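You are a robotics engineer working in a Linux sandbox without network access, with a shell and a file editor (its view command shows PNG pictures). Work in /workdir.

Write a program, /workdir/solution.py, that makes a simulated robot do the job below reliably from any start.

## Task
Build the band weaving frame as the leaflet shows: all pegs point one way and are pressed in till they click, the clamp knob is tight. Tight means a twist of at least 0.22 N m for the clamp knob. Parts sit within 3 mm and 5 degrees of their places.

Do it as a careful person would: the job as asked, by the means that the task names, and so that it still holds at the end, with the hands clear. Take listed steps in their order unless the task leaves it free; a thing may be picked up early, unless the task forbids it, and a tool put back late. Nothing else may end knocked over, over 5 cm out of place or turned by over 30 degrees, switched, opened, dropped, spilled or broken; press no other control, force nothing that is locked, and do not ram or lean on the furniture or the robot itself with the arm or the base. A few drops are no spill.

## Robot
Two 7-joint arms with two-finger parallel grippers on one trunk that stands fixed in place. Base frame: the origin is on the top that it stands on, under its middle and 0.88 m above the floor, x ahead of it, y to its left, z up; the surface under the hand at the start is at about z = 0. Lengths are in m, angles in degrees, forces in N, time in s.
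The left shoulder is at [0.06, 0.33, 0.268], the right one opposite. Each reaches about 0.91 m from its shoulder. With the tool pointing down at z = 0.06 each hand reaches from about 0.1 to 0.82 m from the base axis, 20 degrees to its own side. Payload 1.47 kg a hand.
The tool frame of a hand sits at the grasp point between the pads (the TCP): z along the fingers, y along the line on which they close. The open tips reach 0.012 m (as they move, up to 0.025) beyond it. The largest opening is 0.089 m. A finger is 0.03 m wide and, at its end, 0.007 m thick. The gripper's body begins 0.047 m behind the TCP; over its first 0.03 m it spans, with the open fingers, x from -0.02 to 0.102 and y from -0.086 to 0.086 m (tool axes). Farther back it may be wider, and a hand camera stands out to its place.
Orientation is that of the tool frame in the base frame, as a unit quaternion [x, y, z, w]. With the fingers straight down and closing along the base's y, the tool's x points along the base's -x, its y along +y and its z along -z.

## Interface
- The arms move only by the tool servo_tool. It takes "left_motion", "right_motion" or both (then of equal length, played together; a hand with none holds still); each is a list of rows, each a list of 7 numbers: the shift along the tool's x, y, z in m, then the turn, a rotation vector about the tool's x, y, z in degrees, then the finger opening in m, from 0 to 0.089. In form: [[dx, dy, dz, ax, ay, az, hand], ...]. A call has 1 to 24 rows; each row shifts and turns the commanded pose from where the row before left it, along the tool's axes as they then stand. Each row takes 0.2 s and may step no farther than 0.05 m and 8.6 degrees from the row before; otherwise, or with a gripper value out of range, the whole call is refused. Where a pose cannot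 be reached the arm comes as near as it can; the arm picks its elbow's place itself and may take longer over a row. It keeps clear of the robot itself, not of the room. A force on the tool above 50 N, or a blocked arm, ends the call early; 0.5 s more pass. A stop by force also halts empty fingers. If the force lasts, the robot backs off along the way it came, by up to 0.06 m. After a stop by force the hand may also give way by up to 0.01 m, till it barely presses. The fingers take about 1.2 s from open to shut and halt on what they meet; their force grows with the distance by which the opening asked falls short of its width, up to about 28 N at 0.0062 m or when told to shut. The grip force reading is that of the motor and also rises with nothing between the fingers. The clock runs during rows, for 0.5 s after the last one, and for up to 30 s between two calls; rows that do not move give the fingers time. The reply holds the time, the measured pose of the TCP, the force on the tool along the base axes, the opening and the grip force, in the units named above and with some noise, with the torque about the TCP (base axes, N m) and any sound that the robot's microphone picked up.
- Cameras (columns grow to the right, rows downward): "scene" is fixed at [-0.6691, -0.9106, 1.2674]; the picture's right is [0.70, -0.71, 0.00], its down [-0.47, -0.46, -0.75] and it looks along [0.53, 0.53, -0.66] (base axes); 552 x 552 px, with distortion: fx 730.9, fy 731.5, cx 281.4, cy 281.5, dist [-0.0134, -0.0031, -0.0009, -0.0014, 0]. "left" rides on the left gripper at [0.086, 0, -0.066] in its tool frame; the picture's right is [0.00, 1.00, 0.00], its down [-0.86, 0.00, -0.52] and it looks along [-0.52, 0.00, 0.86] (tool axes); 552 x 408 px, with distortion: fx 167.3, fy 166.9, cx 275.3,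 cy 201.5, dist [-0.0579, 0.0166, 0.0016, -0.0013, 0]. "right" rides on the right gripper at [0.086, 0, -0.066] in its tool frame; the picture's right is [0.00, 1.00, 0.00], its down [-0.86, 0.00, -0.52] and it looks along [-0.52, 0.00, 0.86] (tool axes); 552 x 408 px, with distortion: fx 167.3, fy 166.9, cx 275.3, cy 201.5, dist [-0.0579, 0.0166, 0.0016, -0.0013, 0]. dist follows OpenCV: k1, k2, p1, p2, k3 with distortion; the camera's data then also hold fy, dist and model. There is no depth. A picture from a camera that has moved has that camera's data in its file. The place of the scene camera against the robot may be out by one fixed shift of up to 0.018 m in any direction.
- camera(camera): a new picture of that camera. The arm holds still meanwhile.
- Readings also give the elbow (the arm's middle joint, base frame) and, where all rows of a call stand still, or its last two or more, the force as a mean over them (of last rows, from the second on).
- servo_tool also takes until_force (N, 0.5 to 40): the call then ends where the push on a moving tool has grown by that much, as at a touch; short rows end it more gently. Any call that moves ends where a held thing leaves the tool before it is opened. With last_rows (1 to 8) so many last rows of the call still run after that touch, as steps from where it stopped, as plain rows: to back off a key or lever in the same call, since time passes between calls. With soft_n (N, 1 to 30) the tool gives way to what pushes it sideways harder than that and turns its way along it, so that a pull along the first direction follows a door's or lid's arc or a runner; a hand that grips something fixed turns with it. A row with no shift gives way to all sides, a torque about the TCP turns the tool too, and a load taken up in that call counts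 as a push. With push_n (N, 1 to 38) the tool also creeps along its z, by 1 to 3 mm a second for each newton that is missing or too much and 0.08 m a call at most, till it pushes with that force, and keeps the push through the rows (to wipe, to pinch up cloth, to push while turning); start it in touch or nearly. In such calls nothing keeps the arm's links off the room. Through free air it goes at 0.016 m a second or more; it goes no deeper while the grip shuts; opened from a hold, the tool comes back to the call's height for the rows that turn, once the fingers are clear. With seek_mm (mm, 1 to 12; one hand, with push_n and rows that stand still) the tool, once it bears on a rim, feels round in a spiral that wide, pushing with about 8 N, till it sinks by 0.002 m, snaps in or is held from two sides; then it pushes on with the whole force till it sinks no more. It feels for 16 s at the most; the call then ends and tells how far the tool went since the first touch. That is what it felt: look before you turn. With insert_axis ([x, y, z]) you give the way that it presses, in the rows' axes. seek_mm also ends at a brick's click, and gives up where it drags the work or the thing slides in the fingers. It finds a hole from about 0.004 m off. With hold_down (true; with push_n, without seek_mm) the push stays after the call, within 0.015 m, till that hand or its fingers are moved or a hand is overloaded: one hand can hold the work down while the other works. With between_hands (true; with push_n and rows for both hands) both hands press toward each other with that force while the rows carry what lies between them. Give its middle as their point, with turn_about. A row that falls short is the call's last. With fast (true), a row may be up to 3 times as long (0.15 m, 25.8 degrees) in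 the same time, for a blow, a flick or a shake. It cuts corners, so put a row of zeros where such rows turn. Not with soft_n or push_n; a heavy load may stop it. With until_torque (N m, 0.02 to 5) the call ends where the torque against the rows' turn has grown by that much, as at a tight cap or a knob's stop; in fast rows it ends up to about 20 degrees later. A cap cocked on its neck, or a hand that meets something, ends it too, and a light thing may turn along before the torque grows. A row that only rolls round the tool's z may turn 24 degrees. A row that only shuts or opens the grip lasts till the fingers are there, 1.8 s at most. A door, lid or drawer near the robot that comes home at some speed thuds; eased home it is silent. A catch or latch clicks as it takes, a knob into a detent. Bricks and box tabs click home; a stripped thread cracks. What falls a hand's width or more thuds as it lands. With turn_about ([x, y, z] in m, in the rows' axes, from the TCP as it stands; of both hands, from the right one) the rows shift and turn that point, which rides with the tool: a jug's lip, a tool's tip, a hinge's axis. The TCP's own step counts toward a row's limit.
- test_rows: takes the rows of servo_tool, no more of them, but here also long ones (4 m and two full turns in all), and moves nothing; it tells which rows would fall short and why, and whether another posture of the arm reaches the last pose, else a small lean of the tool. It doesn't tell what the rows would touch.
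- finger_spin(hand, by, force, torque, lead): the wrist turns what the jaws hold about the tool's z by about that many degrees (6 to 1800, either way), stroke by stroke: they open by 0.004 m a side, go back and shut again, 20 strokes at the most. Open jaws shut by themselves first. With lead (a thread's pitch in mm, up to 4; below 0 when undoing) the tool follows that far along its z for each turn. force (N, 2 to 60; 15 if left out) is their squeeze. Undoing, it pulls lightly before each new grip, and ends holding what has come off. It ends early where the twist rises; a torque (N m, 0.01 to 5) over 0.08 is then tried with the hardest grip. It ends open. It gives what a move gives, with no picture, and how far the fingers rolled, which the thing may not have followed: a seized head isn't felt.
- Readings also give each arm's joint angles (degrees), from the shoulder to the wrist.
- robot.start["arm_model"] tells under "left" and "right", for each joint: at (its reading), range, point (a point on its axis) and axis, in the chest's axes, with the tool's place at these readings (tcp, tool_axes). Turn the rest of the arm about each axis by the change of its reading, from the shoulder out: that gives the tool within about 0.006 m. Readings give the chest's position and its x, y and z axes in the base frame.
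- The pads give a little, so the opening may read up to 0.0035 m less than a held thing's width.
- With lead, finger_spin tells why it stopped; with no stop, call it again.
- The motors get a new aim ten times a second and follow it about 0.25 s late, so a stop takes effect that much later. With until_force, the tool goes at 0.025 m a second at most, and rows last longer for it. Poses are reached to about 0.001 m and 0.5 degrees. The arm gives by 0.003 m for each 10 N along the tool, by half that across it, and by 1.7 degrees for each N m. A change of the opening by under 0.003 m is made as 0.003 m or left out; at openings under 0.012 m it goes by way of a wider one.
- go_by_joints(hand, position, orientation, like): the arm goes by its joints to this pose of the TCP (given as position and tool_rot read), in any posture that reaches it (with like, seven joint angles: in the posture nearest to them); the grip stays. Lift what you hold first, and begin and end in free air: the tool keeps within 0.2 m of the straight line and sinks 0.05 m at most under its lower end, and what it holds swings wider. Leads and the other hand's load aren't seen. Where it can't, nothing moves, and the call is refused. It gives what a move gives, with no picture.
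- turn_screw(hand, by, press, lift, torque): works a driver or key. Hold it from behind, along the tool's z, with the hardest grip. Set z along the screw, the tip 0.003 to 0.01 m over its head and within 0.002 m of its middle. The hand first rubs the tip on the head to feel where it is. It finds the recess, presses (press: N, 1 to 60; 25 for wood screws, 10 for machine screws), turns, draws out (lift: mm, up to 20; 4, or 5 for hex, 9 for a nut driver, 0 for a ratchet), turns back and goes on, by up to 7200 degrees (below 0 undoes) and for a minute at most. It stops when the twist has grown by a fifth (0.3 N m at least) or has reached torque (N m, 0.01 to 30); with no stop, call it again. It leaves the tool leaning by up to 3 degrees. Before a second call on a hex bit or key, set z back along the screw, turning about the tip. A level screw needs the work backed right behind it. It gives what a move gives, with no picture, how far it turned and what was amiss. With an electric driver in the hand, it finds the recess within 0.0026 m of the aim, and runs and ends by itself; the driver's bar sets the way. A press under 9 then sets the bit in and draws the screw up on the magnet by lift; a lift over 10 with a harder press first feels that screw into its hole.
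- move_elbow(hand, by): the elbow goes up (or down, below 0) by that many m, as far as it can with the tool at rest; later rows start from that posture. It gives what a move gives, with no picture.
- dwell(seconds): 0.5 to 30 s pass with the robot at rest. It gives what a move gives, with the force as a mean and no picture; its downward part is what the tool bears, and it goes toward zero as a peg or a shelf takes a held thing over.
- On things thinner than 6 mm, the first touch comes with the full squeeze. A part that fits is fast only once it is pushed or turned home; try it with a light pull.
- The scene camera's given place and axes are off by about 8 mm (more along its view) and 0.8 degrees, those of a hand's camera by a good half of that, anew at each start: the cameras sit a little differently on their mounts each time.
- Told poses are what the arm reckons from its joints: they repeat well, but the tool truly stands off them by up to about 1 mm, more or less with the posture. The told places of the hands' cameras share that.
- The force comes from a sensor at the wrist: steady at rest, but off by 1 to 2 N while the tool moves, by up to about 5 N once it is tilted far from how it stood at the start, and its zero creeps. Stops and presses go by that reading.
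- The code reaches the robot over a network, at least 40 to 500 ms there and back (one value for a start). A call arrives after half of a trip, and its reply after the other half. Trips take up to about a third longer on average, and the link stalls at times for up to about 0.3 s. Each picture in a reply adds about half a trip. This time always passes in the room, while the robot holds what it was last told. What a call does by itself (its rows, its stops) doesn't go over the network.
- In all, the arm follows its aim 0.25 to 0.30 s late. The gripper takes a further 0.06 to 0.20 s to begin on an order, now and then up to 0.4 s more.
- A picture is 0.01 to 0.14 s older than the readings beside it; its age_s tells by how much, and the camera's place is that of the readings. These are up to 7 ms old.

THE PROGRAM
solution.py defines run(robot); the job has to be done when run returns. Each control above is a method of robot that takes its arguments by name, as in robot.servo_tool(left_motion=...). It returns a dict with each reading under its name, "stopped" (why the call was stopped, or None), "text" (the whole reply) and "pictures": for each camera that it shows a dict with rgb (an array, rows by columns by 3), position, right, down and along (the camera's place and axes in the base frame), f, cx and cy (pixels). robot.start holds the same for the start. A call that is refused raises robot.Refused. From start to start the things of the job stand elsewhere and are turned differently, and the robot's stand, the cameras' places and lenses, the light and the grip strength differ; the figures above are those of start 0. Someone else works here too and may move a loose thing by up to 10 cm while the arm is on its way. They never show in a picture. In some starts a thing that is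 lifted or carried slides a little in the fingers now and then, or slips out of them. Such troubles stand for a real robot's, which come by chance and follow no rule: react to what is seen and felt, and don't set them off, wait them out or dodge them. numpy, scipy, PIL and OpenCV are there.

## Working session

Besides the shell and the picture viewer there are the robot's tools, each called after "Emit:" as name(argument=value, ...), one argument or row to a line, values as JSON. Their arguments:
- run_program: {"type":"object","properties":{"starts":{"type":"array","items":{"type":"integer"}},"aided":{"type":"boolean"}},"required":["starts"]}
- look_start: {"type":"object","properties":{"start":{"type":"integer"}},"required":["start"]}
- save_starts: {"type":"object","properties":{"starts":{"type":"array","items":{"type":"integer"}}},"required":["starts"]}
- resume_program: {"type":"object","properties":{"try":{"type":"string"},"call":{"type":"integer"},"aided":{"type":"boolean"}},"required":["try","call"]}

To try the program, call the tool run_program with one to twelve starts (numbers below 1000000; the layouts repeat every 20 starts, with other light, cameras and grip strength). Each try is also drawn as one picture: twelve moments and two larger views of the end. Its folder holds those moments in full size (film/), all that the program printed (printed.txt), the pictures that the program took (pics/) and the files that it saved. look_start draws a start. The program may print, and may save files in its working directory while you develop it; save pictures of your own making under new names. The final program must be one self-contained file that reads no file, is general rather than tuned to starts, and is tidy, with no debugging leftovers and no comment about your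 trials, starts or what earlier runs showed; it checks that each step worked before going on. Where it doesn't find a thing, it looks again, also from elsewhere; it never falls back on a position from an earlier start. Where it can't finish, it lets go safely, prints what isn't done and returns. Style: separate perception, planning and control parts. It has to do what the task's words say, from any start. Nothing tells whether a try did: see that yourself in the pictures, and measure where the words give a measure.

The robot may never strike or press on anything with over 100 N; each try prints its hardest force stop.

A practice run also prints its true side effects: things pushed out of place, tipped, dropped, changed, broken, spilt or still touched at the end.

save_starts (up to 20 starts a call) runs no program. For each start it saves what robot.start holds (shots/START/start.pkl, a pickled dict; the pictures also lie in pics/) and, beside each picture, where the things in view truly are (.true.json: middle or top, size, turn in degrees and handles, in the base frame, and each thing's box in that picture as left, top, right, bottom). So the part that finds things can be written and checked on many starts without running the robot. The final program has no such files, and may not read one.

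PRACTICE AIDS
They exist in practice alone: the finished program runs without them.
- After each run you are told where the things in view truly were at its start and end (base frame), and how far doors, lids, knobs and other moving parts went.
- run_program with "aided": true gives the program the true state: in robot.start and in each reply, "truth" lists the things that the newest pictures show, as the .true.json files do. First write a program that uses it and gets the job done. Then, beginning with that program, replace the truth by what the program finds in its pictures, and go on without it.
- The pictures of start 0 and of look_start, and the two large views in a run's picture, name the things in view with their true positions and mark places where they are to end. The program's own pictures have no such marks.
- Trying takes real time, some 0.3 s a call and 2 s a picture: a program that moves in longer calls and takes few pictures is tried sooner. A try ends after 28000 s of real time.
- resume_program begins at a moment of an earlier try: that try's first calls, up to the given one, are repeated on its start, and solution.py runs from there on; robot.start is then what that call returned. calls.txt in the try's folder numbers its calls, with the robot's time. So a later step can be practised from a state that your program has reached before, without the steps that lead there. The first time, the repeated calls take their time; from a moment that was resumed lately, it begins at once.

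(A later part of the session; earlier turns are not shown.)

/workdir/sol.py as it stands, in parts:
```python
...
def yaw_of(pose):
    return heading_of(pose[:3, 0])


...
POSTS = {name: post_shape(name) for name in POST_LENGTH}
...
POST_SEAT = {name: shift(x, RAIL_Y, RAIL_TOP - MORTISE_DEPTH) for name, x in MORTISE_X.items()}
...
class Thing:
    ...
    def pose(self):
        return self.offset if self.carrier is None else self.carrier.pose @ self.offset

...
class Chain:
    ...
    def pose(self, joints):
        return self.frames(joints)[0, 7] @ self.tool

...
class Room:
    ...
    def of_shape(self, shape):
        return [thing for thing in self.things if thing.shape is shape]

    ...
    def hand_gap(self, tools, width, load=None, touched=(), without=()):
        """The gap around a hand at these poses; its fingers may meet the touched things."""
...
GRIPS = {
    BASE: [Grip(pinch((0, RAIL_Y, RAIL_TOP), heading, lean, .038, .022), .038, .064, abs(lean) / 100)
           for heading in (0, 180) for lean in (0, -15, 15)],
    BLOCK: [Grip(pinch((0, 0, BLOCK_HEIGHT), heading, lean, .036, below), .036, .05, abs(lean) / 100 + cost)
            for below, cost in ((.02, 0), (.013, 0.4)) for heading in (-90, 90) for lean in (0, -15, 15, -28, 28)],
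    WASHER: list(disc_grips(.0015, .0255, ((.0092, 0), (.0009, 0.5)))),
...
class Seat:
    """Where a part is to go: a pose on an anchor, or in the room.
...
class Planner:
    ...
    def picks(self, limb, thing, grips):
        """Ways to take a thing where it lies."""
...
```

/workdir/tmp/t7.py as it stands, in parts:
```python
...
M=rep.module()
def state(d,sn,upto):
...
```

```bash
cd /workdir; cat src/70_job.py tmp/dev.py; cat dev.sh build.sh; cat tmp/t7.py tmp/t8.py tmp/lg.sh
```

```text
# ======================================================================================
# The job
# ======================================================================================

TRIES = 6


class Job:
    """The leaflet's steps in their order, each checked and, if need be, done again."""

    def __init__(self, robot):
        self.control = Control(robot)
        self.room = self.control.room
        self.planner = Planner(self.room)
        self.scout = Scout(self.control, self.planner)
        self.fitter = Fitter(self.control, self.planner, self.scout)
        self.surveyed = False
        self.steps = [('setting the base before the robot', self.set_base)]
        self.steps += [(f'the {name}', partial(self.mount, POSTS[name], seat, MORTISE_DEPTH))
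                       for name, seat in POST_SEAT.items()]
        self.steps += [(f'peg {hole + 1} of the {name}', partial(self.peg, name, hole))
                       for name in POSTS for hole in range(len(HOLES[name]))]
        self.steps += [
            ('the tension block', partial(self.mount, BLOCK, BLOCK_SEAT, STUD_TOP - RAIL_TOP)),
            ('the washer', partial(self.mount, WASHER, WASHER_SEAT, STUD_TOP - WASHER_SEAT[2, 3], 0.0095)),
            ('the clamp knob', partial(self.mount, KNOB, shift(0, 0, THREAD) @ KNOB_SEAT,
                                       STUD_TOP - THREAD - KNOB_SEAT[2, 3])),
            ('tightening the knob', self.tighten)]

    @property
    def base(self):
        return self.room.of_shape(BASE)[0]

    def set_base(self):
        base = self.base
        places = self.planner.work_places(base)
        if base.carrier is None and (not places or any(
                gap_between(place.pose, base.pose) < 0.012 and angle_between(place.pose, base.pose) < 5
                for place in places[:3])):
            return
        for place in places:
            if base.carrier is not None or self.planner.best_pick([base], self.planner.ends(base, place))[1] < place.cost + 2:
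                course = self.fitter.bring([base], place)
                self.fitter.lay_down(course)
                self.scout.refit(base, [self.scout.look(course.limb)])
                return

    def check(self, thing, arm):
        if not self.scout.in_place(thing, [arm] if arm else []):
            thing.put(thing.pose)
            raise Trouble(f'the {thing.shape.name} is not seen in its place')

    def mount(self, shape, offset, entry, short=0.0):
        """Sets a part that only has to be slid home on the base."""
        thing, = self.room.of_shape(shape)
        seat, arm = Seat(offset, self.base, entry, short), None
        if not isinstance(thing.carrier, Limb) and gap_between(thing.pose, seat.pose) < 0.004:
            thing.put(seat.pose, self.base)
        else:
            arm = self.fitter.fit_part(thing, seat)
        self.check(thing, arm)

    def peg(self, name, hole):
        post, = self.room.of_shape(POSTS[name])
        seat = Seat(peg_seat(HOLES[name][hole]), post, TENON, 0.003, (0, -1, 0))
        shape = DARK_PEG if (name, hole) == ('short post', 1) else WARP_PEG
        pegs = [peg for peg in self.room.of_shape(shape) if not isinstance(peg.carrier, Thing)]
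        started = [peg for peg in pegs if peg.carrier is None and gap_between(peg.pose, seat.pose) < TENON]
        if any(peg.carrier is post and gap_between(peg.pose, seat.pose) < 0.004 for peg in self.room.of_shape(shape)):
            return
        peg, arm = self.fitter.push_peg_home(started[0], seat) if started else self.fitter.fit_peg(pegs, seat)
        self.check(peg, arm)

    def tighten(self):
        knob, = self.room.of_shape(KNOB)
        knob.put(self.base.pose @ shift(0, 0, THREAD) @ KNOB_SEAT, self.base)
        arm = self.fitter.tighten(knob)
        knob.offset = KNOB_SEAT
        self.check(knob, arm)

    def attempt(self, name, step):
        """Does a step; after trouble it takes stock of the bench and begins the step again."""
        for _ in range(TRIES):
            try:
                if not self.surveyed:
                    for arm in self.control.arms.values():
                        self.control.withdraw(arm)
                    self.scout.survey()
                    self.surveyed = True
                step()
                return True
            except Trouble as trouble:
                print(f'{name}: {trouble}')
                self.surveyed = False
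                self.room.shun(self.control.course)
        return False

    def clear_hands(self):
        """Lays down whatever is still held, and takes both arms out of the way."""
        for arm in self.control.arms.values():
            try:
                thing = self.room.held_by(arm)
                if thing is not None:
                    course = self.planner.onward(thing, self.fitter.grip_on(thing), self.planner.free_places(thing))
                    self.control.approach(course)
                    self.fitter.lay_down(course)
                self.control.park(arm)
            except Trouble as trouble:
                print(f'clearing the {arm.hand} hand: {trouble}')

    def run(self):
        while self.steps and self.attempt(*self.steps[0]):
            self.steps.pop(0)
        self.clear_hands()
        print('Not done: ' + ', '.join(name for name, _ in self.steps) + '.' if self.steps else 'The frame is built.')


def run(robot):
    Job(robot).run()


# ---------------- development wrapper ----------------
import pickle as _pk, time as _tm, traceback as _tb, os as _os
np.set_printoptions(precision=1, suppress=True, linewidth=200)
RESUME = None
_S = dict(n=0, t=0.0, truth=[], depth=0, pic=0)
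_SH = {s.name: s for s in STOCK}
_NAMES = {'base': 'weaving frame base', 'short post': 'short frame post', 'tall post': 'tall frame post', 'warp peg': 'warp peg', 'dark peg': 'dark heddle peg',
          'tension block': 'tension block', 'washer': 'brass washer', 'clamp knob': 'clamp knob', 'tray': 'weaving frame board'}
def _log(*a):
    with open('log.txt', 'a') as f: print(f"{_S['n']:4d} {_S['t']:6.0f} " + '  ' * _S['depth'] + ' '.join(map(str, a)), file=f)
def _err(th):
    c = [t for t in _S['truth'] if t['name'] == _NAMES.get(th.shape.name) and 'centre' in t]
    if not c: return f'{th.shape.name}@{(th.middle*1e3).round().astype(int)}'
    t = min(c, key=lambda t: np.linalg.norm(t['centre'] - th.middle))
    return f"{th.shape.name} err{(th.middle - t['centre']) * 1e3} yaw {yaw_of(th.pose):.1f}/{t.get('yaw')} tilt {t.get('tilt')}"
class _Rec:
    """Counts, logs and records every call."""
    def __init__(self, robot):
        self.robot, self.start, self.Refused = robot, robot.start, robot.Refused
        self.save('start', {}, robot.start)
    def save(self, name, kw, r):
        if not RECORD: return
        if isinstance(r, dict):
            r = dict(r); r['pictures'] = {k: dict(p, rgb=cv2.imencode('.png', np.ascontiguousarray(p['rgb']))[1]) for k, p in (r.get('pictures') or {}).items()}
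        with open('rec.pkl', 'ab') as f: _pk.dump((_S['n'], name, kw, r), f)
    def __getattr__(self, n):
        def f(**kk):
            _S['n'] += 1
            try: r = getattr(self.robot, n)(**kk)
            except self.Refused as e: _log('REFUSED', n, str(e)[:260]); self.save(n, kk, str(e)); raise
            self.save(n, kk, r); _S['t'] = r.get('time_s', _S['t'])
            if r.get('truth'): _moved(r['truth']); _S['truth'] = r['truth']
            if r.get('stopped') and 'as much as was asked' not in r['stopped']: _log('STOP', n, r['stopped'][:150])
            h = [l for l in r.get('text', '').split('\n') if l.startswith('heard')]
            if h: _log(h)
            return r
        return f
RECORD = True
def _moved(truth):
    job = _S.get('job'); known = _S.setdefault('known', {})
    held = [t for t in job.room.things if isinstance(t.carrier, Limb)] if job else []
    for name in {t['name'] for t in truth if 'centre' in t and 'yaw' in t}:
        now = [t for t in truth if t['name'] == name and 'yaw' in t]; old = known.setdefault(name, [])
        for t in now:
            c = np.array(t['centre'])
            if any(_NAMES.get(h.shape.name) == name and (name != 'warp peg' or np.linalg.norm(h.middle - c) < .03 or c[2] > .26) for h in held):
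                old[:] = [o for o in old if np.linalg.norm(o[0] - c) > .025 and name == 'warp peg'] + [(c, t['yaw'], t.get('tilt'))]; continue
            k = min(range(len(old)), key=lambda k: np.linalg.norm(old[k][0] - c), default=None)
            if k is None or (name == 'warp peg' or name not in _NAMES.values()) and np.linalg.norm(old[k][0] - c) > .03: old.append((c, t['yaw'], t.get('tilt'))); continue
            if np.linalg.norm(old[k][0] - c) > .0021 or abs(wrap(old[k][1] - t['yaw'])) > 1.5 and name not in ('clamp knob', 'brass washer'):
                _log('MOVED', name, ((c - old[k][0]) * 1e3).round(), 'to', (c * 1e3).round(), 'yaw', old[k][1], t['yaw'], 'tilt', t.get('tilt')); old[k] = (c, t['yaw'], t.get('tilt'))
def _wrap(cls, name, before=None, after=None):
    f = getattr(cls, name)
    def g(self, *a, **k):
        if before: _log(name, before(self, *a, **k))
        _S['depth'] += bool(before); t0 = _tm.process_time()
        try: r = f(self, *a, **k)
        finally: _S['depth'] -= bool(before)
        if after:
            try: _log(name, '->', after(self, r, *a, **k), f'[{_tm.process_time() - t0:.1f}s]')
            except Exception as e: _log('DEVERR', name, repr(e))
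        return r
    setattr(cls, name, g)
def _d(c): return f'{c.limb.hand} c{c.cost:.2f} at{(c.poses[-1][:3,3]*1e3).round().astype(int)} z{c.poses[-1][:3,2].round(2).tolist()} q{c.joints[-1].round().astype(int)}'
def _gi(c): return GRIPS[c.thing.shape].index(c.grip) if c.grip in GRIPS[c.thing.shape] else -1
_look = Scout.look
def _l(self, arm):
    pic = self.control.picture(arm)
    v = View(pic, self.mounts[arm], arm, self.room.limbs); v.rgb = pic['rgb']; v.n = _S['n']; _S['view'] = v; _S['views'] = _S.get('views', [])[-3:] + [v]
    return v
Scout.look = _l
def _draw(tag, room, v=None):
    v = v or _S['view']; things = room.things; sc = 1.5
    im = cv2.resize(v.rgb[:, :, ::-1].copy(), None, fx=sc, fy=sc, interpolation=cv2.INTER_CUBIC)
    for th in things:
        loc, px, n, ok = v.find_edges(th, things, 1.5); uv = v.project(apply(th.pose, loc))
        for u, o in zip(uv, ok): cv2.circle(im, tuple(np.round(((u + .5) * sc - .5) * 8).astype(int)), 8, (255, 0, 0) if o else (0, 0, 255), -1, cv2.LINE_AA, 3)
    cv2.imwrite(f'o{v.n:04d}_{tag}.jpg', im)
def _ev(th, room):
    e = evidence(th, [_S['view']], room.things); return f'ev{e.found}/{e.sought},{e.colour:.2f}'
_wrap(Scout, 'survey', lambda s: '', lambda s, r: '\n' + '\n'.join(' ' * 16 + _err(t) for t in s.room.things))
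_wrap(Scout, 'take_stock', None, lambda s, r, *a, **k: f'missing {[x.name for x in r]} views {len(a[1])}')
def _sight(s, r, c, w):
    vs = _S['views'][-2 if w else -1:]
    for v in vs: _draw('sight', s.room, v)
    _log('   views', [(f'{e.found}/{e.sought}') for e in (evidence(c.thing, [v], s.room.things) for v in vs)], 'side mount', (inverse(s.mounts[w].offset) @ vs[-1].mount.offset)[:3, 3] * 1e3 if w else ''); d = c.thing.offset @ c.grip.pose
    return f'{_err(c.thing)} {_ev(c.thing, s.room)} slid{(c.thing.middle - apply(c.limb.pose @ inverse(c.grip.pose), c.thing.shape.middle)) * 1e3} {np.degrees(turn_between(np.eye(4), d))}' + (f' | {_err(c.seat.anchor)} {_ev(c.seat.anchor, s.room)}' if c.seat.anchor else '')
_wrap(Scout, 'sight', None, _sight)
def _conf(s, r, th, views):
    if len(views) == 1 and s.calibrated and _S['job'].surveyed: _draw('pick', s.room); _log('confirm', r, _err(th), _ev(th, s.room))
_cf = Scout.confirm
def _confirm(self, *a):
    r = _cf(self, *a); _conf(self, r, *a); return r
Scout.confirm = _confirm
def _inp(s, r, th, arm=()): _draw('check', s.room); return f'{r} {_err(th)} {_ev(th, s.room)}'
_wrap(Scout, 'in_place', None, _inp)
_wrap(Planner, 'first_pick', None, lambda s, r, t, seat: f'g{_gi(r[0])} {_d(r[0])} ' + ('' if r[1] is seat else f'via {r[1].pose[:2,3]*1e3}'))
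_wrap(Planner, 'side_views', None, lambda s, r, *a: f'{len(r)} {_d(r[0]) if r else None}')
_wrap(Planner, 'onward', None, lambda s, r, *a: _d(r))
_wrap(Planner, 'strokes', None, lambda s, r, *a: f'{r[1]} {_d(r[0])}')
_wrap(Fitter, 'set_against', lambda s, cs: f'{len(cs)} {_d(cs[0]) if cs else None}')
_wrap(Fitter, 'slide_in', lambda s, c, *a: '', lambda s, r, c, *a: f'out {c.out*1e3:.1f} F{c.limb.force}')
_wrap(Control, 'feel', None, lambda s, r, arm, goal, *a: f'{arm.hand} left{(goal[:3,3]-arm.pose[:3,3])*1e3} F{arm.force}')
_wrap(Fitter, 'squeeze', lambda s, *a: '', lambda s, r, p, h, w: f'{r} F{p.force} {h.force}')
_sv = Control.servo
def _servo(self, m, **o):
    r = _sv(self, m, **o)
    if len(m) == 2 and VERBOSE: _log(' | '.join(f'{a.pose[:3,3]*1e3} F{a.force}' for a in m))
    if 'until_torque' in o:
        a = next(iter(m)); _log('turn', r, f'{a.pose[:3,3]*1e3} F{a.force} M{a.torque.round(2).tolist()} q{a.joints.round().astype(int)}')
    return r
Control.servo = _servo
VERBOSE = False
def _dump(job):
    room = job.room; al = room.things + room.lost
    ref = lambda c: None if c is None else c.hand if isinstance(c, Limb) else al.index(c)
    _pk.dump(dict(n=_S['n'], start={k: v for k, v in job.start.items() if k in ('arm_model', 'chest axes', 'chest position')}, things=[(t.shape.name, t.offset, ref(t.carrier)) for t in al], nlost=len(room.lost),
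                  mounts={a.hand: m.offset for a, m in job.scout.mounts.items()}, heights=room.clutter.heights, near=room.clutter.near, step=job.steps[0][0],
                  opening={h: a.opening for h, a in job.control.arms.items()}, surveyed=job.surveyed, calibrated=job.scout.calibrated), open(f"s{_S['n']:04d}.pkl", 'wb'))
_att = Job.attempt
def _attempt(self, name, step):
    def st():
        _log('=== STEP', name); _dump(self)
        try: step()
        except Trouble as e: _log('TROUBLE', e); raise
    return _att(self, name, st)
Job.attempt = _attempt
def run(robot):
    t0 = _tm.time()
    if RESUME:
        d = _pk.load(open(RESUME, 'rb')); robot.start.update(d['start']); _S['n'] = d['n']
    job = Job(_Rec(robot)); job.start = robot.start; _S['job'] = job
    if RESUME:
        al = [Thing(_SH[n], o) for n, o, c in d['things']]
        for t, (n, o, c) in zip(al, d['things']): t.carrier = None if c is None else job.control.arms[c] if isinstance(c, str) else al[c]
        k = len(al) - d['nlost']; job.room.things, job.room.lost = al[:k], al[k:]
        for a, m in job.scout.mounts.items(): m.offset = d['mounts'][a.hand]; a.opening = d['opening'][a.hand]
        job.room.clutter.heights, job.room.clutter.near = d['heights'], d['near']
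        job.steps = job.steps[[n for n, _ in job.steps].index(d['step']) if 'step' in d else 5 - d['steps']:]; job.surveyed = d['surveyed']; job.scout.calibrated = d['calibrated']
    if STOP_AFTER: job.steps = job.steps[:STOP_AFTER]
    try: job.run()
    except Exception: _log(_tb.format_exc()); print(_tb.format_exc()[-300:])
    print(f"calls {_S['n']} real {_tm.time() - t0:.0f}s cpu {_tm.process_time():.0f}s")
STOP_AFTER = 0
#!/bin/bash
# usage: dev.sh [python lines appended]
cd /workdir; cat src/[0-9]*.py > sol.py; cat sol.py tmp/dev.py > solution.py; for l in "$@"; do echo "$l" >> solution.py; done; python3 -c "import solution" && python3 -m pyflakes sol.py 2>/dev/null
#!/bin/bash
cd /workdir; cat src/[0-9]*.py > sol.py; cp sol.py solution.py
import rep,numpy as np,sys,time,pickle,glob,cv2
M=rep.module()
def state(d,sn,upto):
    rec=rep.load(d); S=pickle.load(open(f'/workdir/runs/{d}/s{sn:04d}.pkl','rb'))
    last=[r for n,name,kw,r in rec if n<=upto and isinstance(r,dict) and name!='camera'][-1]
    class Rb: start=dict(last,**S['start']); Refused=ValueError
    job=M.Job(Rb); al=[M.Thing(M._SH[n],o) for n,o,c in S['things']]
    for t,(n,o,c) in zip(al,S['things']): t.carrier=None if c is None else job.control.arms[c] if isinstance(c,str) else al[c]
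    k=len(al)-S['nlost']; job.room.things,job.room.lost=al[:k],al[k:]
    for a,m in job.scout.mounts.items(): m.offset=S['mounts'][a.hand]
    job.room.clutter.heights,job.room.clutter.near=S['heights'],S['near']; job.scout.calibrated=job.surveyed=True
    M._log=print; M._S['job']=job; M._S['truth']=last.get('truth',[])
    return job,rec
if __name__=='__main__':
    job,rec=state('027_start4',98,109); arm=job.control.arms['left']
    for n,name,kw,r in rec:
        if 104<=n<=110 or 160<=n<=170:
            if name=='go_by_joints':
                q=np.array([kw['like']]); print(n,kw['hand'],q[0].round(),np.round(kw['position'],3),'got',r if isinstance(r,str) else np.round(r[kw['hand']+'_joint angles']),round(job.room.arm_gap(arm,q,.052)[0]*1e3))
    job,rec=state('027_start4',210,176); arm=job.control.arms['left']; print(arm.joints,job.room.held_by(arm))
    for seed in range(4):
        t0=time.time()
        try: print(np.round(M.plan_path(job.room,arm,np.array([29,17,1,115,31,94,29.]),np.random.default_rng(seed))).tolist())
        except M.Trouble as e: print(e)
        print(time.time()-t0)
from t7 import *
for d,sn in (('027_start1',114),('027_start1',206),('027_start1',232),('027_start17',117),('027_start17',283),('027_start4',98)):
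    job,rec=state(d,sn,sn); P=job.planner; room=job.room; S=pickle.load(open(f'/workdir/runs/{d}/s{sn:04d}.pkl','rb')); name,step=job.steps[5-S['steps']]; print('==',d,name)
    if 'peg' in name:
        seat=M.Seat(M.peg_seat(.058),room.of_shape(M.POSTS['short post'])[0],M.TENON,.003,(0,-1,0)); th=room.of_shape(M.WARP_PEG)
    else: seat=M.Seat(step.args[1],job.base,.032); th=room.of_shape(step.args[0])
    pick,place=P.first_pick(th,seat)
    if place is not seat: continue
    t=pick.thing; t.carrier=pick.limb; t.offset=M.inverse(pick.grip.pose); c=P.onward(t,pick.grip,[seat]); w=P.side_views(c)
    if w:
        eye=M.apply(w[0].poses[-1],M.CAMERA_PLACE); tip=M.apply(seat.pose,(0,.047,0) if 'peg' in name else (0,0,.044)); print('    eye',(eye-tip)*1e3, 'closing',c.poses[-1][:3,1])
#!/bin/bash
# lg.sh run from to : log lines without survey details
awk -v a=${2:-0} -v b=${3:-99999} '$1 ~ /^[0-9]+$/ && $1>=a && $1<=b' /workdir/runs/$1/log.txt | grep -v -E 'take_stock|survey ->' | cut -c1-${W:-200}
```

```bash
cd /workdir; cat src/40_perception.py
```

```text
# ======================================================================================
# Perception: parts are proposed by their colours and placed by their edges
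# ======================================================================================

# Redness, blueness and lightness against the table's colour, in logs: mean and spread.
COLOURS = {
    'table': ((.02, 0, -.05), (.085, .035, .4)),
    'red wood': ((.81, -.27, -.5), (.08, .08, .38)),
    'pale wood': ((.54, -.26, 0), (.05, .055, .3)),
    'dark wood': ((.58, -.1, -.8), (.07, .055, .28)),
    'brass': ((.58, -.48, -.4), (.09, .13, .35)),
    'black': ((.39, .04, -1.1), (.045, .04, .28)),
    'grey': ((.35, .03, -.25), (.045, .035, .17)),
    'paper': ((.41, -.01, .15), (.04, .04, .2))}
EDGE_STEP = 0.07
SURE = 0.68
TALLEST = 0.29

# How far a thing may be from where it is thought to be: m along and degrees about x, y, z.
ON_ITS_FLOOR = (.01, .01, .0005, .1, .1, 8)
ANYHOW = (.01, .01, .008, 8, 8, 8)
IN_THE_FINGERS = (.004, .001, .004, .6, 5, .6)
IN_ITS_MORTISE = (.0003, .0003, .001, 0.7, 0.7, 0.4)
ON_ITS_SEAT = (.003, .003, .003, 2, 2, 2)
BETWEEN_THE_ARMS = (.0012, .0012, .0012, .2, .2, .2)
MOUNT_PLAY = (.005, .005, .005, .6, .6, .6)


@dataclass(eq=False)
class Mount:
    """How a camera truly sits, against its told place."""
    offset: np.ndarray


class View:
    """A hand camera's picture, and how far it sees before the robot is in the way."""

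    def __init__(self, picture, mount, limb, limbs):
        self.mount = mount
        self.told = shift(picture['position'])
        self.told[:3, :3] = Rotation.from_matrix(
            np.array([picture['right'], picture['down'], picture['along']]).T).as_matrix()
        self.focal = np.array([picture['f'], picture['fy']])
        self.centre = np.array([picture['cx'], picture['cy']])
        self.distortion = np.array(picture['dist'], float)
        rgb = np.asarray(picture['rgb'], np.float32)
        self.size = np.array(rgb.shape[1::-1])
        self.light = np.log(rgb + 25)
        pixels = np.moveaxis(np.indices(rgb[::2, ::2, 0].shape)[::-1], 0, -1) * 2.0
        plane = cv2.undistortPoints(((pixels - self.centre) / self.focal).reshape(-1, 1, 2), np.eye(3), self.distortion)
        self.rays = unit(np.dstack([plane.reshape(pixels.shape), np.ones(pixels.shape[:2])])).astype(np.float32)
        self.depth = self.robot_depth(limb, limbs)
        self.colours = self.classify(rgb)

    @property
    def pose(self):
        return self.told @ self.mount.offset

    @property
    def eye(self):
        return place_of(self.pose)

    def robot_depth(self, limb, limbs):
        rays, depth = self.rays, np.full(self.rays.shape[:2], 9.0)
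        in_tool = inverse(limb.pose) @ self.pose
        for low, high in gripper_boxes(limb.width):
            enter, leave = box_passage(in_tool[:3, 3], rays @ in_tool[:3, :3].T, np.array(low), np.array(high))
            depth = np.where((0 < enter) & (enter < leave), np.minimum(depth, enter), depth)
        balls = np.vstack([STAND_BALLS] + [other.balls()[:len(LINK_BALLS) if other is limb else None]
                                           for other in limbs.values()])
        for centre, radius in zip(apply(inverse(self.pose), balls[:, :3]), balls[:, 3]):
            along = rays @ centre
            hit = (along > radius) & (centre @ centre - along ** 2 < radius ** 2)
            depth[hit] = np.minimum(depth[hit], along[hit] - radius / 2)
        depth = cv2.erode(depth, np.ones((2, 2)))
        return cv2.resize(depth, tuple(self.size), interpolation=cv2.INTER_NEAREST).astype(np.float32)

    def classify(self, rgb):
        """For each colour, how surely each pixel shows it."""
        red, green, blue = np.log(cv2.GaussianBlur(rgb, (0, 0), 0.7) + 12).transpose(2, 0, 1)
        traits = np.stack([red - green, blue - green, (red + green + blue) / 3], -1)
        table = (traits[..., 0] < -0.2) & (abs(traits[..., 1] + 0.05) < 0.2) & (self.depth > 1)
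        traits -= np.median(traits[table], 0) if table.sum() > 300 else (-0.39, -0.08, 5.0)
        likely = {name: np.exp(-0.5 * (((traits - mean) / spread) ** 2).sum(-1))
                  for name, (mean, spread) in COLOURS.items()}
        rivals = 0.25 * sum(likely.values()) + 0.005
        return {name: (value / (0.75 * value + rivals)).astype(np.float32) for name, value in likely.items()}

    def project(self, points):
        """Pixels of points in the room; those far outside the picture stay outside it."""
        local = apply(inverse(self.pose), points)
        x, y = (local[..., axis] / np.maximum(local[..., 2], 1e-4) for axis in (0, 1))
        square = np.minimum(x * x + y * y, 6.0)
        k1, k2, p1, p2, k3 = self.distortion
        scale = 1 + square * (k1 + square * (k2 + square * k3))
        bent = np.where(square < 6.0, 1.0, 0.0)
        return np.stack([x * scale + bent * (2 * p1 * x * y + p2 * (square + 2 * x * x)),
                         y * scale + bent * (2 * p2 * x * y + p1 * (square + 2 * y * y))], -1) * self.focal + self.centre

    def read(self, image, pixels):
        """An image's values at pixels, zero outside it."""
        return ndimage.map_coordinates(image, [pixels[..., 1], pixels[..., 0]], order=1)

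    def sees(self, points, things=(), own=None):
        """The points' pixels, and which of them neither the robot nor a thing hides."""
        pixels, eye = self.project(points), self.eye
        seen = self.read(self.depth, pixels) > np.linalg.norm(points - eye, axis=-1)
        for thing in things:
            if seen.any() and passes_near(thing, points[seen], eye):
                back = inverse(thing.pose)
                seen[seen] = ~thing.shape.hides(apply(back, points[seen]), apply(back, eye),
                                                -0.0004 if thing is own else -0.0008)
        return pixels, seen

    def find_edges(self, thing, things, reach):
        """For the thing's edge points that show: the points, the pixels of the steps in colour
        found within reach, the normals there and whether a step was found."""
        edges = thing.shape.edges_from(apply(inverse(thing.pose), self.eye))
        points = apply(thing.pose, edges[:, :3])
        pixels, seen = self.sees(points, things, thing)
        seen &= (np.minimum(pixels, self.size - pixels) > reach + 3).all(1)
        edges, points, pixels = edges[seen], points[seen], pixels[seen]
        along = unit(self.project(apply(thing.pose, edges[:, :3] + 1e-4 * edges[:, 3:])) - pixels)
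        normals = along[:, ::-1] * (1, -1)
        steps = np.arange(-reach - 1, reach + 1.01, 0.5)
        scan = pixels[:, None] + steps[:, None] * normals[:, None]
        profile = np.stack([sum(self.read(self.light[..., channel], scan + side * along[:, None])
                                for side in (-1, 0, 1)) / 3 for channel in range(3)], -1)
        slope = np.linalg.norm(profile[:, 2:] - profile[:, :-2], axis=-1)
        before, here, after = slope[:, :-2], slope[:, 1:-1], slope[:, 2:]
        clear = self.read(self.depth, scan[:, 2:-2]) > np.linalg.norm(points - self.eye, axis=1)[:, None]
        peaks = here * ((here >= before) & (here > after) & (here > EDGE_STEP) & clear)
        best = np.arange(len(pixels)), (np.sqrt(peaks) * np.exp(-0.5 * (steps[2:-2] / reach) ** 2)).argmax(1)
        offset = steps[2:-2][best[1]] + 0.25 * (before - after)[best] / np.minimum(
            (before - 2 * here + after)[best], -1e-9)
        return edges[:, :3], pixels + offset[:, None] * normals, normals, peaks[best] > 0


def passes_near(thing, points, eye):
    enter, leave = ball_passage(points - thing.middle, eye - points, thing.shape.size / 2)
    return (np.maximum(enter, 0) < np.minimum(leave, 1)).any()


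def play_of(thing, spread):
    """A thing's freedom in a fit: about its middle, its seat or the hand that holds it."""
    if thing.carrier is None:
        return thing, shift(thing.middle), spread
    return thing, thing.pose if isinstance(thing.carrier, Thing) else thing.carrier.pose, spread


def fit(views, things, plays, reaches=(6, 4, 3, 2, 1.5)):
    """Moves the plays' things, and camera mounts among them, till their edges meet the pictures'."""
    spread = np.concatenate([np.r_[play[:3], np.radians(play[3:])] for _, _, play in plays])
    moved = np.zeros(len(spread))
    shown = [thing for thing in things if any(thing.rides_on(target) for target, _, _ in plays)]
    for reach in reaches:
        found = [(view, thing, *view.find_edges(thing, things, reach)) for view in views for thing in shown]
        for _ in range(3):
            normal, pull = np.diag(spread ** -2.0), -moved / spread ** 2
            for view, thing, local, pixels, normals, good in found:
                points = apply(thing.pose, local[good])
                nudged = view.project(points + np.vstack([np.zeros(3), 1e-5 * np.eye(3)])[:, None])
                miss, *others = ((nudged - pixels[good]) * normals[good]).sum(-1)
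                slope = (np.array(others) - miss).T / 1e-5
                jacobian = np.zeros((len(points), len(spread)))
                for k, (target, frame, _) in enumerate(plays):
                    if target is view.mount or thing.rides_on(target):
                        sign, frame = (-1, view.pose) if target is view.mount else (1, frame)
                        jacobian[:, 6 * k:6 * k + 6] = sign * np.hstack(
                            [slope @ frame[:3, :3], np.cross(points - frame[:3, 3], slope) @ frame[:3, :3]])
                weighted = jacobian.T / (1 + (miss / (reach / 4)) ** 2) / max(1.0, reach / 3) ** 2
                normal += weighted @ jacobian
                pull -= weighted @ miss
            step = np.linalg.solve(normal, pull)
            moved += step
            for (target, frame, _), part in zip(plays, step.reshape(-1, 6)):
                change = shift(part[:3]) @ spin(part[3:])
                if isinstance(target, Mount):
                    target.offset = target.offset @ change
                else:
                    target.put(frame @ change @ inverse(frame) @ target.pose, target.carrier)


@dataclass
class Evidence:
    """How many of a thing's edge points were looked for and found, how closely they lie in sum,
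    and how its colours agree."""
    sought: int
    found: int
    closeness: float
    colour: float

    @property
    def agreement(self):
        return self.found / max(self.sought, 8) * min(1.0, 0.2 + self.colour)

    @property
    def weight(self):
        return (2 * self.closeness - self.sought) * self.colour


def evidence(thing, views, things):
    misses, colours = [], []
    others = [other for other in things if other is not thing]
    for view in views:
        local, found, normals, good = view.find_edges(thing, others + [thing], 1.5)
        misses.extend(np.where(good, ((view.project(apply(thing.pose, local)) - found) * normals).sum(1), np.inf))
        for colour, points in thing.shape.skin:
            pixels, seen = view.sees(apply(thing.pose, points), others)
            colours.extend(view.read(view.colours[colour], pixels[seen]))
    return Evidence(len(misses), int(np.isfinite(misses).sum()), float(np.exp(-0.4 * np.square(misses)).sum()),
                    float(np.mean(colours)) if colours else 0.0)


def sure_of(shape):
    """The agreement that bears a thing out; other things may well hide some of a large one."""
    return 0.8 * SURE if shape.large else SURE


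def best_views(views, thing, count):
    """Those views that show a thing best: whole, near and from above."""
    inner = apply(thing.pose, thing.shape.inner)
    worth = [view.sees(inner)[1].mean() ** 3 * unit(view.eye - thing.middle)[2] / np.linalg.norm(view.eye - thing.middle)
             for view in views]
    return [views[k] for k in np.argsort(worth)[::-1][:count] if worth[k] > 0]


def floor_under(x, y, things):
    """The height of the tray or the base's plate at a spot, else that of the table."""
    for thing in things:
        if thing.shape in (TRAY, BASE) and thing.shape.distance(apply(inverse(thing.pose), (x, y, 0.004))) < 0:
            return TRAY_TOP if thing.shape is TRAY else PLATE_TOP
    return 0.0


def proposals(shape, views, things, window, count):
    """Poses within a window, clear of the things, at which the shape's colours fit the pictures."""
    cell = float(np.clip(shape.size / 45, 0.002, 0.006))
    border = int(shape.size / 2 / cell) + 8
    xs, ys = (np.arange(low - border * cell, high + border * cell, cell) for low, high in np.reshape(window, (2, 2)))
    plane = np.stack(np.meshgrid(xs, ys, [0.0], indexing='ij'), -1)[:, :, 0]
    layers = {}

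    def layer(colour, height):
        level = round(height / (2 * cell))
        if (colour, level) not in layers:
            points, total, weights = plane + UP * level * 2 * cell, 0, 1e-6
            for view in views:
                pixels, seen = view.sees(points)
                away = view.eye - points
                weight = seen * (away[..., 2] / (away ** 2).sum(-1)) ** 4
                total, weights = total + weight * view.read(view.colours[colour], pixels), weights + weight
            layers[colour, level] = (total / weights).astype(np.float32)
        return layers[colour, level]

    round_part = shape in (WASHER, KNOB)
    floors = (0.0,) if shape.large else (0.0, TRAY_TOP, PLATE_TOP)
    peaks = []
    for rest, floor in product(shape.rests, floors):
        pose = shape.lying(rest, 0, 0, 0, floor)
        half = abs(apply(pose, shape.corners)).max(0) + 2.5 * cell
        halo = outline([(x * half[0], y * half[1], floor + 0.005) for x, y in SQUARE])[::2, :3]
        marks = [(colour, apply(pose, points), 1 / len(shape.skin)) for colour, points in shape.skin]
        marks.append((shape.skin[0][0], halo, -0.8))
        for yaw in np.arange(0, 1 if round_part else 360, 6):
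            score = np.zeros((len(xs) - 2 * border, len(ys) - 2 * border), np.float32)
            for colour, points, weight in marks:
                for x, y, z in apply(turn('z', yaw), points):
                    i, j = border + round(x / cell), border + round(y / cell)
                    score += weight / len(points) * layer(colour, z)[i:i + score.shape[0], j:j + score.shape[1]]
            tops = np.argwhere((score == cv2.dilate(score, np.ones((9, 9)))) & (score > 0.25))
            peaks += [(score[i, j], xs[i + border], ys[j + border], yaw, rest, floor) for i, j in tops]
    poses = []
    for _, x, y, yaw, rest, floor in sorted(peaks, key=lambda peak: -peak[0])[:3000]:
        pose = shape.lying(rest, x, y, yaw, floor if len(floors) == 1 else floor_under(x, y, things))
        if all(np.linalg.norm(apply(pose, shape.middle) - apply(other, shape.middle)) > 8 * cell
               or angle_between(pose, other) > 30 for other in poses) and not overlaps(Thing(shape, pose), things):
            poses.append(pose)
            if len(poses) == count:
                break
    return poses


def likely_poses(shape, things):
    """Where the tray keeps a part of that shape, and where the frame takes it."""
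    seats = {TRAY: {BLOCK: [shift(BLOCK_REST)], WASHER: [shift(WASHER_STAND)], KNOB: [shift(KNOB_REST)],
                    **dict.fromkeys(PEGS, [shift(cradle) for cradle in CRADLES])},
             BASE: {BLOCK: [BLOCK_SEAT], WASHER: [WASHER_SEAT], KNOB: [shift(0, 0, THREAD) @ KNOB_SEAT],
                    **{POSTS[name]: [seat] for name, seat in POST_SEAT.items()}},
             **{POSTS[name]: dict.fromkeys(PEGS, [peg_seat(height) for height in HOLES[name]]) for name in POSTS}}
    return [thing.pose @ seat for thing in things for seat in seats.get(thing.shape, {}).get(shape, [])]


def overlaps(thing, others):
    """Whether much of a thing would lie within one of the others."""
    inner = apply(thing.pose, thing.shape.inner)
    return any(np.mean(other.shape.distance(apply(inverse(other.pose), inner)) < 0) > 0.25 for other in others
               if np.linalg.norm(other.middle - thing.middle) < (other.shape.size + thing.shape.size) / 2)


def lookalikes(thing):
    """Things that would show much the same outline: it turned over or end for end, or the other post."""
    shape = thing.shape
    if shape not in (*POSTS.values(), *PEGS):
        return []
    turns = [np.eye(4)] + [turn(axis, 180) for axis in ('z' if shape in PEGS else 'xyz')]
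    return [Thing(other, thing.pose @ shift(shape.middle + UP * along) @ half_turn @ shift(-other.middle))
            for other in ([shape] if shape in PEGS else POSTS.values()) for half_turn in turns
            for along in {other.middle[2] - shape.middle[2], shape.middle[2] - other.middle[2]}]


def identify(thing, views, things):
    """The thing, or a lookalike of it that the pictures bear out better."""
    others = [other for other in things if other is not thing]
    best, most = thing, evidence(thing, views, others).weight + 2
    for rival in lookalikes(thing):
        fit(views, others + [rival], [play_of(rival, ON_ITS_FLOOR)], (3, 1.5))
        weight = evidence(rival, views, others).weight
        if weight > most:
            best, most = rival, weight
    return best


def settle(thing, views, things):
    """Fits a loose thing as it rests, or lying anyhow if the pictures bear that out far better."""
    others = [other for other in things if other is not thing]
    large = thing.shape.large
    fit(views, others + [thing], [play_of(thing, ON_ITS_FLOOR)], (9, 7, 5, 4, 3, 2, 1.5)[0 if large else 2:])
    seen = evidence(thing, views, others)
    if not large and seen.agreement > 0.25:
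        free = Thing(thing.shape, thing.pose)
        fit(views, others + [free], [play_of(free, ANYHOW)])
        freely = evidence(free, views, others)
        if freely.closeness / max(freely.sought, 1) > seen.closeness / max(seen.sought, 1) + 0.1:
            thing.put(free.pose)
            return freely
    return seen


def best_fitting(shape, poses, views, things, view_count=3):
    """Fits the shape from each pose; gives the thing that the pictures bear out best, if any."""
    fitted = []
    for pose in poses:
        thing = Thing(shape, pose)
        near = best_views(views, thing, view_count)
        if near:
            seen = settle(thing, near, things)
            if seen.agreement > 0.8 * sure_of(shape) and not overlaps(thing, things):
                fitted.append((seen.weight, thing, near))
    tried = []
    for _, thing, near in sorted(fitted, key=lambda entry: -entry[0]):
        if not overlaps(thing, tried):
            thing = identify(thing, near, things)
            if thing.shape is shape and evidence(thing, near, things).agreement > sure_of(shape):
                return thing
            tried.append(thing)
    return None


def search(shape, views, things, window, view_count=3):
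    """A thing of that shape within the window (x0, x1, y0, y1), other than the known things."""
    return best_fitting(shape, proposals(shape, views, things, window, 8 if shape.large else 20),
                        views, things, view_count)


class Clutter:
    """How high unknown things reach over the table, from where the pictures show it bare.

    Near the robot, and where the arms stood, nothing is taken to be higher than TALLEST.
    Farther out, what is unseen or tall may go on up to the ceiling.
    """
    CELL = 0.008
    ORIGIN = np.array([-0.1, -0.88, 0.0])
    SIZE = (105, 221, int((TALLEST + 0.115) / CELL))

    def __init__(self, limbs):
        self.points = self.ORIGIN + self.CELL * np.moveaxis(np.indices(self.SIZE), 0, -1)
        x, y = self.points[:, :, 0, 0], self.points[:, :, 0, 1]
        self.near = (x < 0.36) | ((abs(y) < 0.46) & (x < 0.66))
        for limb in limbs.values():
            self.near |= np.hypot(x - limb.pose[0, 3], y - limb.pose[1, 3]) < 0.19
        self.heights = np.full(self.SIZE[:2], TALLEST)
        self.distance = None

    def carve(self, views, things):
        """Takes the heights anew: no higher than the lines of sight allow and the outlines need."""
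        self.heights = np.full(self.SIZE[:2], TALLEST)
        sights = [(view, *self.sight_floors(view, things)) for view in views]
        for view, floors, _ in sights:
            doubtful = self.points[..., 2] < self.heights[..., None]
            points = self.points[doubtful]
            pixels, seen = view.sees(points)
            free = np.zeros(self.SIZE, bool)
            free[doubtful] = seen & (points[:, 2] >= ndimage.map_coordinates(
                floors, pixels.T[::-1] / 2, order=0, cval=np.inf))
            self.heights = np.minimum(self.heights, np.where(free, self.points[..., 2], TALLEST).min(-1))
        self.heights[self.heights <= self.CELL] = 0
        for thing in things:
            self.heights[self.footprint(thing)] = 0
        roof = cv2.dilate(self.heights, np.ones((3, 3)))
        blobs, count = ndimage.label(roof)
        needed = np.zeros(count + 1)
        for view, _, strange in sights:
            rays = view.rays[strange] @ view.pose[:3, :3].T
            rays, levels = rays[rays[:, 2] < -0.35], self.points[0, 0, :, 2]
            along = view.eye[:2] + (rays[:, :2] / rays[:, 2:])[:, None] * (levels - view.eye[2])[:, None]
            i, j = np.clip(np.round((along - self.ORIGIN[:2]) / self.CELL), 0, np.subtract(self.SIZE[:2], 1)
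                           ).astype(int).transpose(2, 0, 1)
            inside = levels < roof[i, j]
            first = inside.argmax(1)
            met = blobs[i, j][np.arange(len(rays)), first] * inside.any(1)
            for blob in np.unique(met):
                needed[blob] = max(needed[blob], np.percentile(levels[first[met == blob]], 97))
        needed[blobs[self.heights == TALLEST]] = TALLEST
        self.heights = np.minimum(self.heights, needed[blobs] + 0.018)
        self.distance = None

    @staticmethod
    def sight_floors(view, things):
        """The height down to which each pixel's line of sight is free, and the pixels that
        show neither the table nor a known thing nor the robot."""
        bare = cv2.morphologyEx((view.colours['table'] > 0.3).astype(np.uint8), cv2.MORPH_CLOSE, np.ones((3, 3)))
        bare = cv2.erode(bare, np.ones((2, 2)))[::2, ::2] > 0
        floors, strange = np.where(bare, 0, np.inf), ~bare & (view.depth[::2, ::2] > 1)
        for thing in things:
            local = inverse(thing.pose) @ view.pose
            alike = sum(view.colours[colour][::2, ::2] for colour, _ in thing.shape.skin) > 0.5
            for low, high in thing.shape.solids[:3]:
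                enter, leave = box_passage(local[:3, 3], view.rays @ local[:3, :3].T, low - 0.003, high + 0.003)
                met = (0 < enter) & (enter < leave)
                strange &= ~met
                height = view.eye[2] + enter * (view.rays @ view.pose[2, :3])
                floors = np.where(met & alike & ~bare, np.where(floors < 1, np.maximum(floors, height), height), floors)
        return floors, strange

    def footprint(self, thing):
        """The cells under and right beside a thing."""
        cells = np.round((apply(thing.pose, thing.shape.corners) - self.ORIGIN) / self.CELL).astype(np.int32)
        cover = np.zeros(self.SIZE[:2], np.uint8)
        cv2.fillConvexPoly(cover, cv2.convexHull(cells[:, [1, 0]].copy()), 1)
        return cv2.dilate(cover, np.ones((3, 3))) > 0

    def gap(self, points):
        """The distance of points from the clutter, below zero inside it."""
        if self.distance is None:
            heights = np.where(~self.near & (self.heights > 0.1), np.inf, self.heights)
            solid = self.points[..., 2] < heights[..., None]
            self.distance = self.CELL * np.where(solid, 0.5 - ndimage.distance_transform_edt(solid),
                                                 ndimage.distance_transform_edt(~solid) - 0.5)
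        cells = np.moveaxis((points - self.ORIGIN) / self.CELL, -1, 0)
        return ndimage.map_coordinates(self.distance, cells, order=1, mode='nearest')
```

```bash
cd /workdir/tmp; time python3 t8.py 2>&1 | tail -30; cat rep.py; ls ../runs/028_start1; W=160 ./lg.sh 028_start1 | tail -30
```

```text
== 027_start1 the short post
first_pick -> g3 left c0.53 at[ 246 -232   31] z[-0.42, -0.05, -0.91] q[  64   44    0   88   27   60 -125]  [1.2s]
onward -> left c0.61 at[291 -45 157] z[-0.89, -0.15, -0.42] q[ 36  34  -1  97  41 102  33] [0.0s]
side_views -> 30 right c2.26 at[ 192 -135  223] z[-0.38, 0.66, -0.64] q[ 11 -47  -2 165  45  86  57] [1.9s]
    eye [ -26.2 -178.3  126.2] closing [ 0.2 -1.  -0. ]
== 027_start1 the tall post
first_pick -> g6 right c0.10 at[ 319 -317   31] z[-0.48, -0.08, -0.87] q[  4   7   1 146  -3  56  -2]  [1.2s]
onward -> right c0.02 at[268  89 181] z[-0.86, -0.15, -0.48] q[  46   41    0   78   34  113 -146] [0.0s]
side_views -> 34 left c2.65 at[286 249 196] z[0.0, -0.77, -0.64] q[-25 -38   1 163  45  83  48] [3.1s]
    eye [ 38.4 269.8  99.2] closing [-0.2  1.   0. ]
== 027_start1 peg 1 of the short post
first_pick -> g4 right c0.26 at[320 289  39] z[0.21, 0.0, -0.98] q[  71   49   -2   77  -13   50 -102]  [4.8s]
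onward -> right c0.00 at[327 -40 100] z[-0.2, -0.03, -0.98] q[ 44   4   0 134   9  53  29] [0.8s]
side_views -> 16 left c2.18 at[333 118 209] z[0.0, -0.77, -0.64] q[ 11 -31   1 160  62  59  64] [1.1s]
    eye [ 66.  273.8  99.2] closing [ 0.2 -1.  -0. ]
== 027_start17 the short post
Traceback (most recent call last):
  File "/workdir/tmp/t8.py", line 7, in <module>
    pick,place=P.first_pick(th,seat)
               ~~~~~~~~~~~~^^^^^^^^^
  File "/workdir/tmp/devsol.py", line 2286, in g
    try: r = f(self, *a, **k)
             ~^^^^^^^^^^^^^^^
  File "/workdir/tmp/devsol.py", line 1453, in first_pick
    raise Trouble(f'no hand can bring the {things[0].shape.name} to its place')
devsol.Trouble: no hand can bring the short post to its place
"""Offline replay of a recorded run: rep.load(dir) -> records; rep.views(dir); rep.replay(dir, upto)"""
import sys,os,pickle,types,cv2,numpy as np
sys.path.insert(0,'/workdir/tmp')
def module():
    src=''.join(open('/workdir/src/'+f).read() for f in sorted(os.listdir('/workdir/src')) if f[0].isdigit())+open('/workdir/tmp/dev.py').read()
    open('/workdir/tmp/devsol.py','w').write(src)
    import devsol; devsol.RECORD=False; return devsol
def load(d):
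    out=[]
    with open(f'/workdir/runs/{d}/rec.pkl','rb') as f:
        while True:
            try: n,name,kw,r=pickle.load(f)
            except EOFError: break
            if isinstance(r,dict):
                for p in r['pictures'].values(): p['rgb']=cv2.imdecode(p['rgb'],1)
            out.append((n,name,kw,r))
    return out
class End(BaseException): pass
class Fake:
    class Refused(Exception): pass
    def __init__(s,rec,upto): s.rec=rec; s.start=rec[0][3]; s.k=0; s.upto=upto
    def __getattr__(s,name):
        def f(**kw):
            s.k+=1
            if s.k>=len(s.rec) or s.rec[s.k][0]>s.upto: raise End('end')
            n,nm,k0,r=s.rec[s.k]
            if nm!=name or k0.get('camera')!=kw.get('camera') or k0.get('hand')!=kw.get('hand'): raise End(f'diverged at {n}: {name} vs {nm}')
            if isinstance(r,str): raise s.Refused(r)
            return r
        return f
def replay(M,d,upto=10**9,resume=None):
    os.makedirs('/workdir/tmp/rep',exist_ok=True); os.chdir('/workdir/tmp/rep'); os.system('rm -f *')
    M._S.update(n=0,depth=0); M.RESUME=resume
    try: M.run(Fake(load(d),upto))
    except End as e: print(e)
    return M._S['job']
def views(M,d,mounts=None):
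    rec=load(d); st=rec[0][3]
    if 'arm_model' not in st: st=dict(pickle.load(open(f"/workdir/shots/{int(d.split('start')[1])%20}/start.pkl",'rb')),**st)
    arms={h:M.Arm(st,h) for h in M.HANDS}; mounts=mounts or {h:M.Mount(np.eye(4)) for h in M.HANDS}; V=[]
    for n,name,kw,r in rec[1:]:
        if name=='camera':
            h=kw['camera']; v=M.View(r['pictures'][h],mounts[h],arms[h],arms); v.n=n; v.hand=h; v.rgb=r['pictures'][h]['rgb']; v.truth=r.get('truth'); v.tool=arms[h].pose; V.append(v)
        elif isinstance(r,dict):
            for a in arms.values(): a.read(r)
    return V,mounts,arms
calls.txt
film
film.png
printed.txt
solution.py
real	0m18.232s
user	0m17.303s
sys	0m0.330s
awk: fatal: cannot open file `/workdir/runs/028_start1/log.txt' for reading: No such file or directory
```

```bash
cd /workdir/tmp; cat > t9.py <<'EOF'
from t7 import *
job,rec=state('027_start17',117,117); P=job.planner; room=job.room
for t in room.things: print(t.shape.name,(t.middle*1e3).round(),round(M.yaw_of(t.pose)), t.pose[:3,2].round(2))
post=room.of_shape(M.POSTS['short post'])[0]; seat=M.Seat(M.POST_SEAT['short post'],job.base,.032)
ends=P.ends(post,seat); G=M.GRIPS[post.shape]
for l,cs in ends.items():
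    print(l.hand,'ends',[(G.index(c.grip),round(c.cost,2)) for c in cs])
    print(l.hand,'picks',[(G.index(c.grip),round(c.cost,2)) for c in P.picks(l,post,G)])
for k,g in enumerate(G[:13]):
    tool=post.pose@g.pose
    print(k,tool[:3,3].round(3),tool[:3,2].round(2),'gap',room.hand_gap(tool[None],g.opening,touched=[post]).round(4),room.hand_gap(tool[None],g.opening,touched=room.things,without=room.things).round(4))
import matplotlib; matplotlib.use('Agg')
EOF
python3 t9.py 2>&1 | tail -40; ls ../runs/027_start17 | head -50
```

```text
base [309. -71.  52.] 115 [0. 0. 1.]
leaflet [597.  96. 133.] 60 [-0.4  0.2  0.9]
tray [280. 305.  13.] -90 [0. 0. 1.]
tall post [ 271. -324.    9.] -82 [1.  0.1 0. ]
short post [ 188. -215.    9.] -82 [1.  0.1 0. ]
tension block [317. 125.  17.] 36 [ 0.1 -0.1  1. ]
dark peg [221. 375.  25.] -90 [-0.  0.  1.]
warp peg [222. 421.  25.] -90 [-0.  0.  1.]
warp peg [341. 421.  25.] -90 [0. 0. 1.]
warp peg [222. 329.  25.] -90 [-0.  0.  1.]
warp peg [341. 375.  24.] -90 [0. 0. 1.]
warp peg [341. 283.  24.] -90 [0. 0. 1.]
warp peg [340. 329.  24.] -90 [0. 0. 1.]
clamp knob [210. 200.  19.] -90 [-0.  0.  1.]
washer [210. 270.  19.] -90 [-0.  0.  1.]
left ends [(15, np.float64(0.0)), (14, np.float64(0.0)), (28, np.float64(0.15)), (51, np.float64(0.7)), (45, np.float64(0.7)), (44, np.float64(0.7)), (41, np.float64(0.75)), (39, np.float64(0.79)), (40, np.float64(1.02)), (42, np.float64(1.32)), (43, np.float64(1.32))]
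left picks []
right ends [(41, np.float64(0.01)), (40, np.float64(0.01)), (39, np.float64(0.01)), (43, np.float64(0.01)), (15, np.float64(0.01)), (42, np.float64(0.02)), (14, np.float64(0.02)), (13, np.float64(0.03)), (17, np.float64(0.04)), (19, np.float64(0.04)), (45, np.float64(0.06)), (18, np.float64(0.07)), (25, np.float64(0.07)), (44, np.float64(0.12)), (51, np.float64(0.14)), (28, np.float64(0.19)), (27, np.float64(0.66)), (26, np.float64(0.88))]
right picks [(8, np.float64(0.82)), (7, np.float64(2.44)), (10, np.float64(2.44))]
0 [ 0.3 -0.2  0. ] [-0.7 -0.1 -0.7] gap [-0.] [0.]
1 [ 0.3 -0.2  0. ] [-0.8 -0.1 -0.6] gap [-0.] [0.]
2 [ 0.3 -0.2  0. ] [-0.9 -0.1 -0.5] gap [-0.] [0.]
3 [ 0.2 -0.2  0. ] [-0.4 -0.1 -0.9] gap [-0.] [0.]
4 [ 0.2 -0.2  0. ] [-0.6 -0.1 -0.8] gap [-0.] [0.]
5 [ 0.2 -0.2  0. ] [-0.3 -0.1 -0.9] gap [-0.] [0.]
6 [ 0.2 -0.2  0. ] [-0.5 -0.1 -0.9] gap [-0.] [0.]
7 [ 0.2 -0.2  0. ] [ 0. -0. -1.] gap [0.] [0.]
8 [ 0.2 -0.2  0. ] [-0.4 -0.1 -0.9] gap [0.] [0.]
9 [ 0.2 -0.2  0. ] [ 0.4  0.1 -0.9] gap [0.] [0.]
10 [ 0.2 -0.2  0. ] [ 0. -0. -1.] gap [0.] [0.]
11 [ 0.2 -0.2  0. ] [ 0.4  0.1 -0.9] gap [0.] [0.]
12 [ 0.2 -0.2  0. ] [-0.4 -0.1 -0.9] gap [-0.] [0.]
Traceback (most recent call last):
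  File "/workdir/tmp/t9.py", line 12, in <module>
    import matplotlib; matplotlib.use('Agg')
    ^^^^^^^^^^^^^^^^^
ModuleNotFoundError: No module named 'matplotlib'
calls.txt
film
film.png
log.txt
o0101_pick.jpg
o0110_sight.jpg
o0199_pick.jpg
o0212_sight.jpg
o0222_pick.jpg
o0231_sight.jpg
o0243_check.jpg
o0249_pick.jpg
o0263_sight.jpg
o0283_check.jpg
o0288_pick.jpg
o0363_pick.jpg
o0440_pick.jpg
o0515_pick.jpg
o0588_pick.jpg
o0665_pick.jpg
pics
printed.txt
rec.pkl
s0091.pkl
s0117.pkl
s0191.pkl
s0243.pkl
s0283.pkl
s0351.pkl
s0427.pkl
s0503.pkl
s0577.pkl
s0652.pkl
solution.py
```

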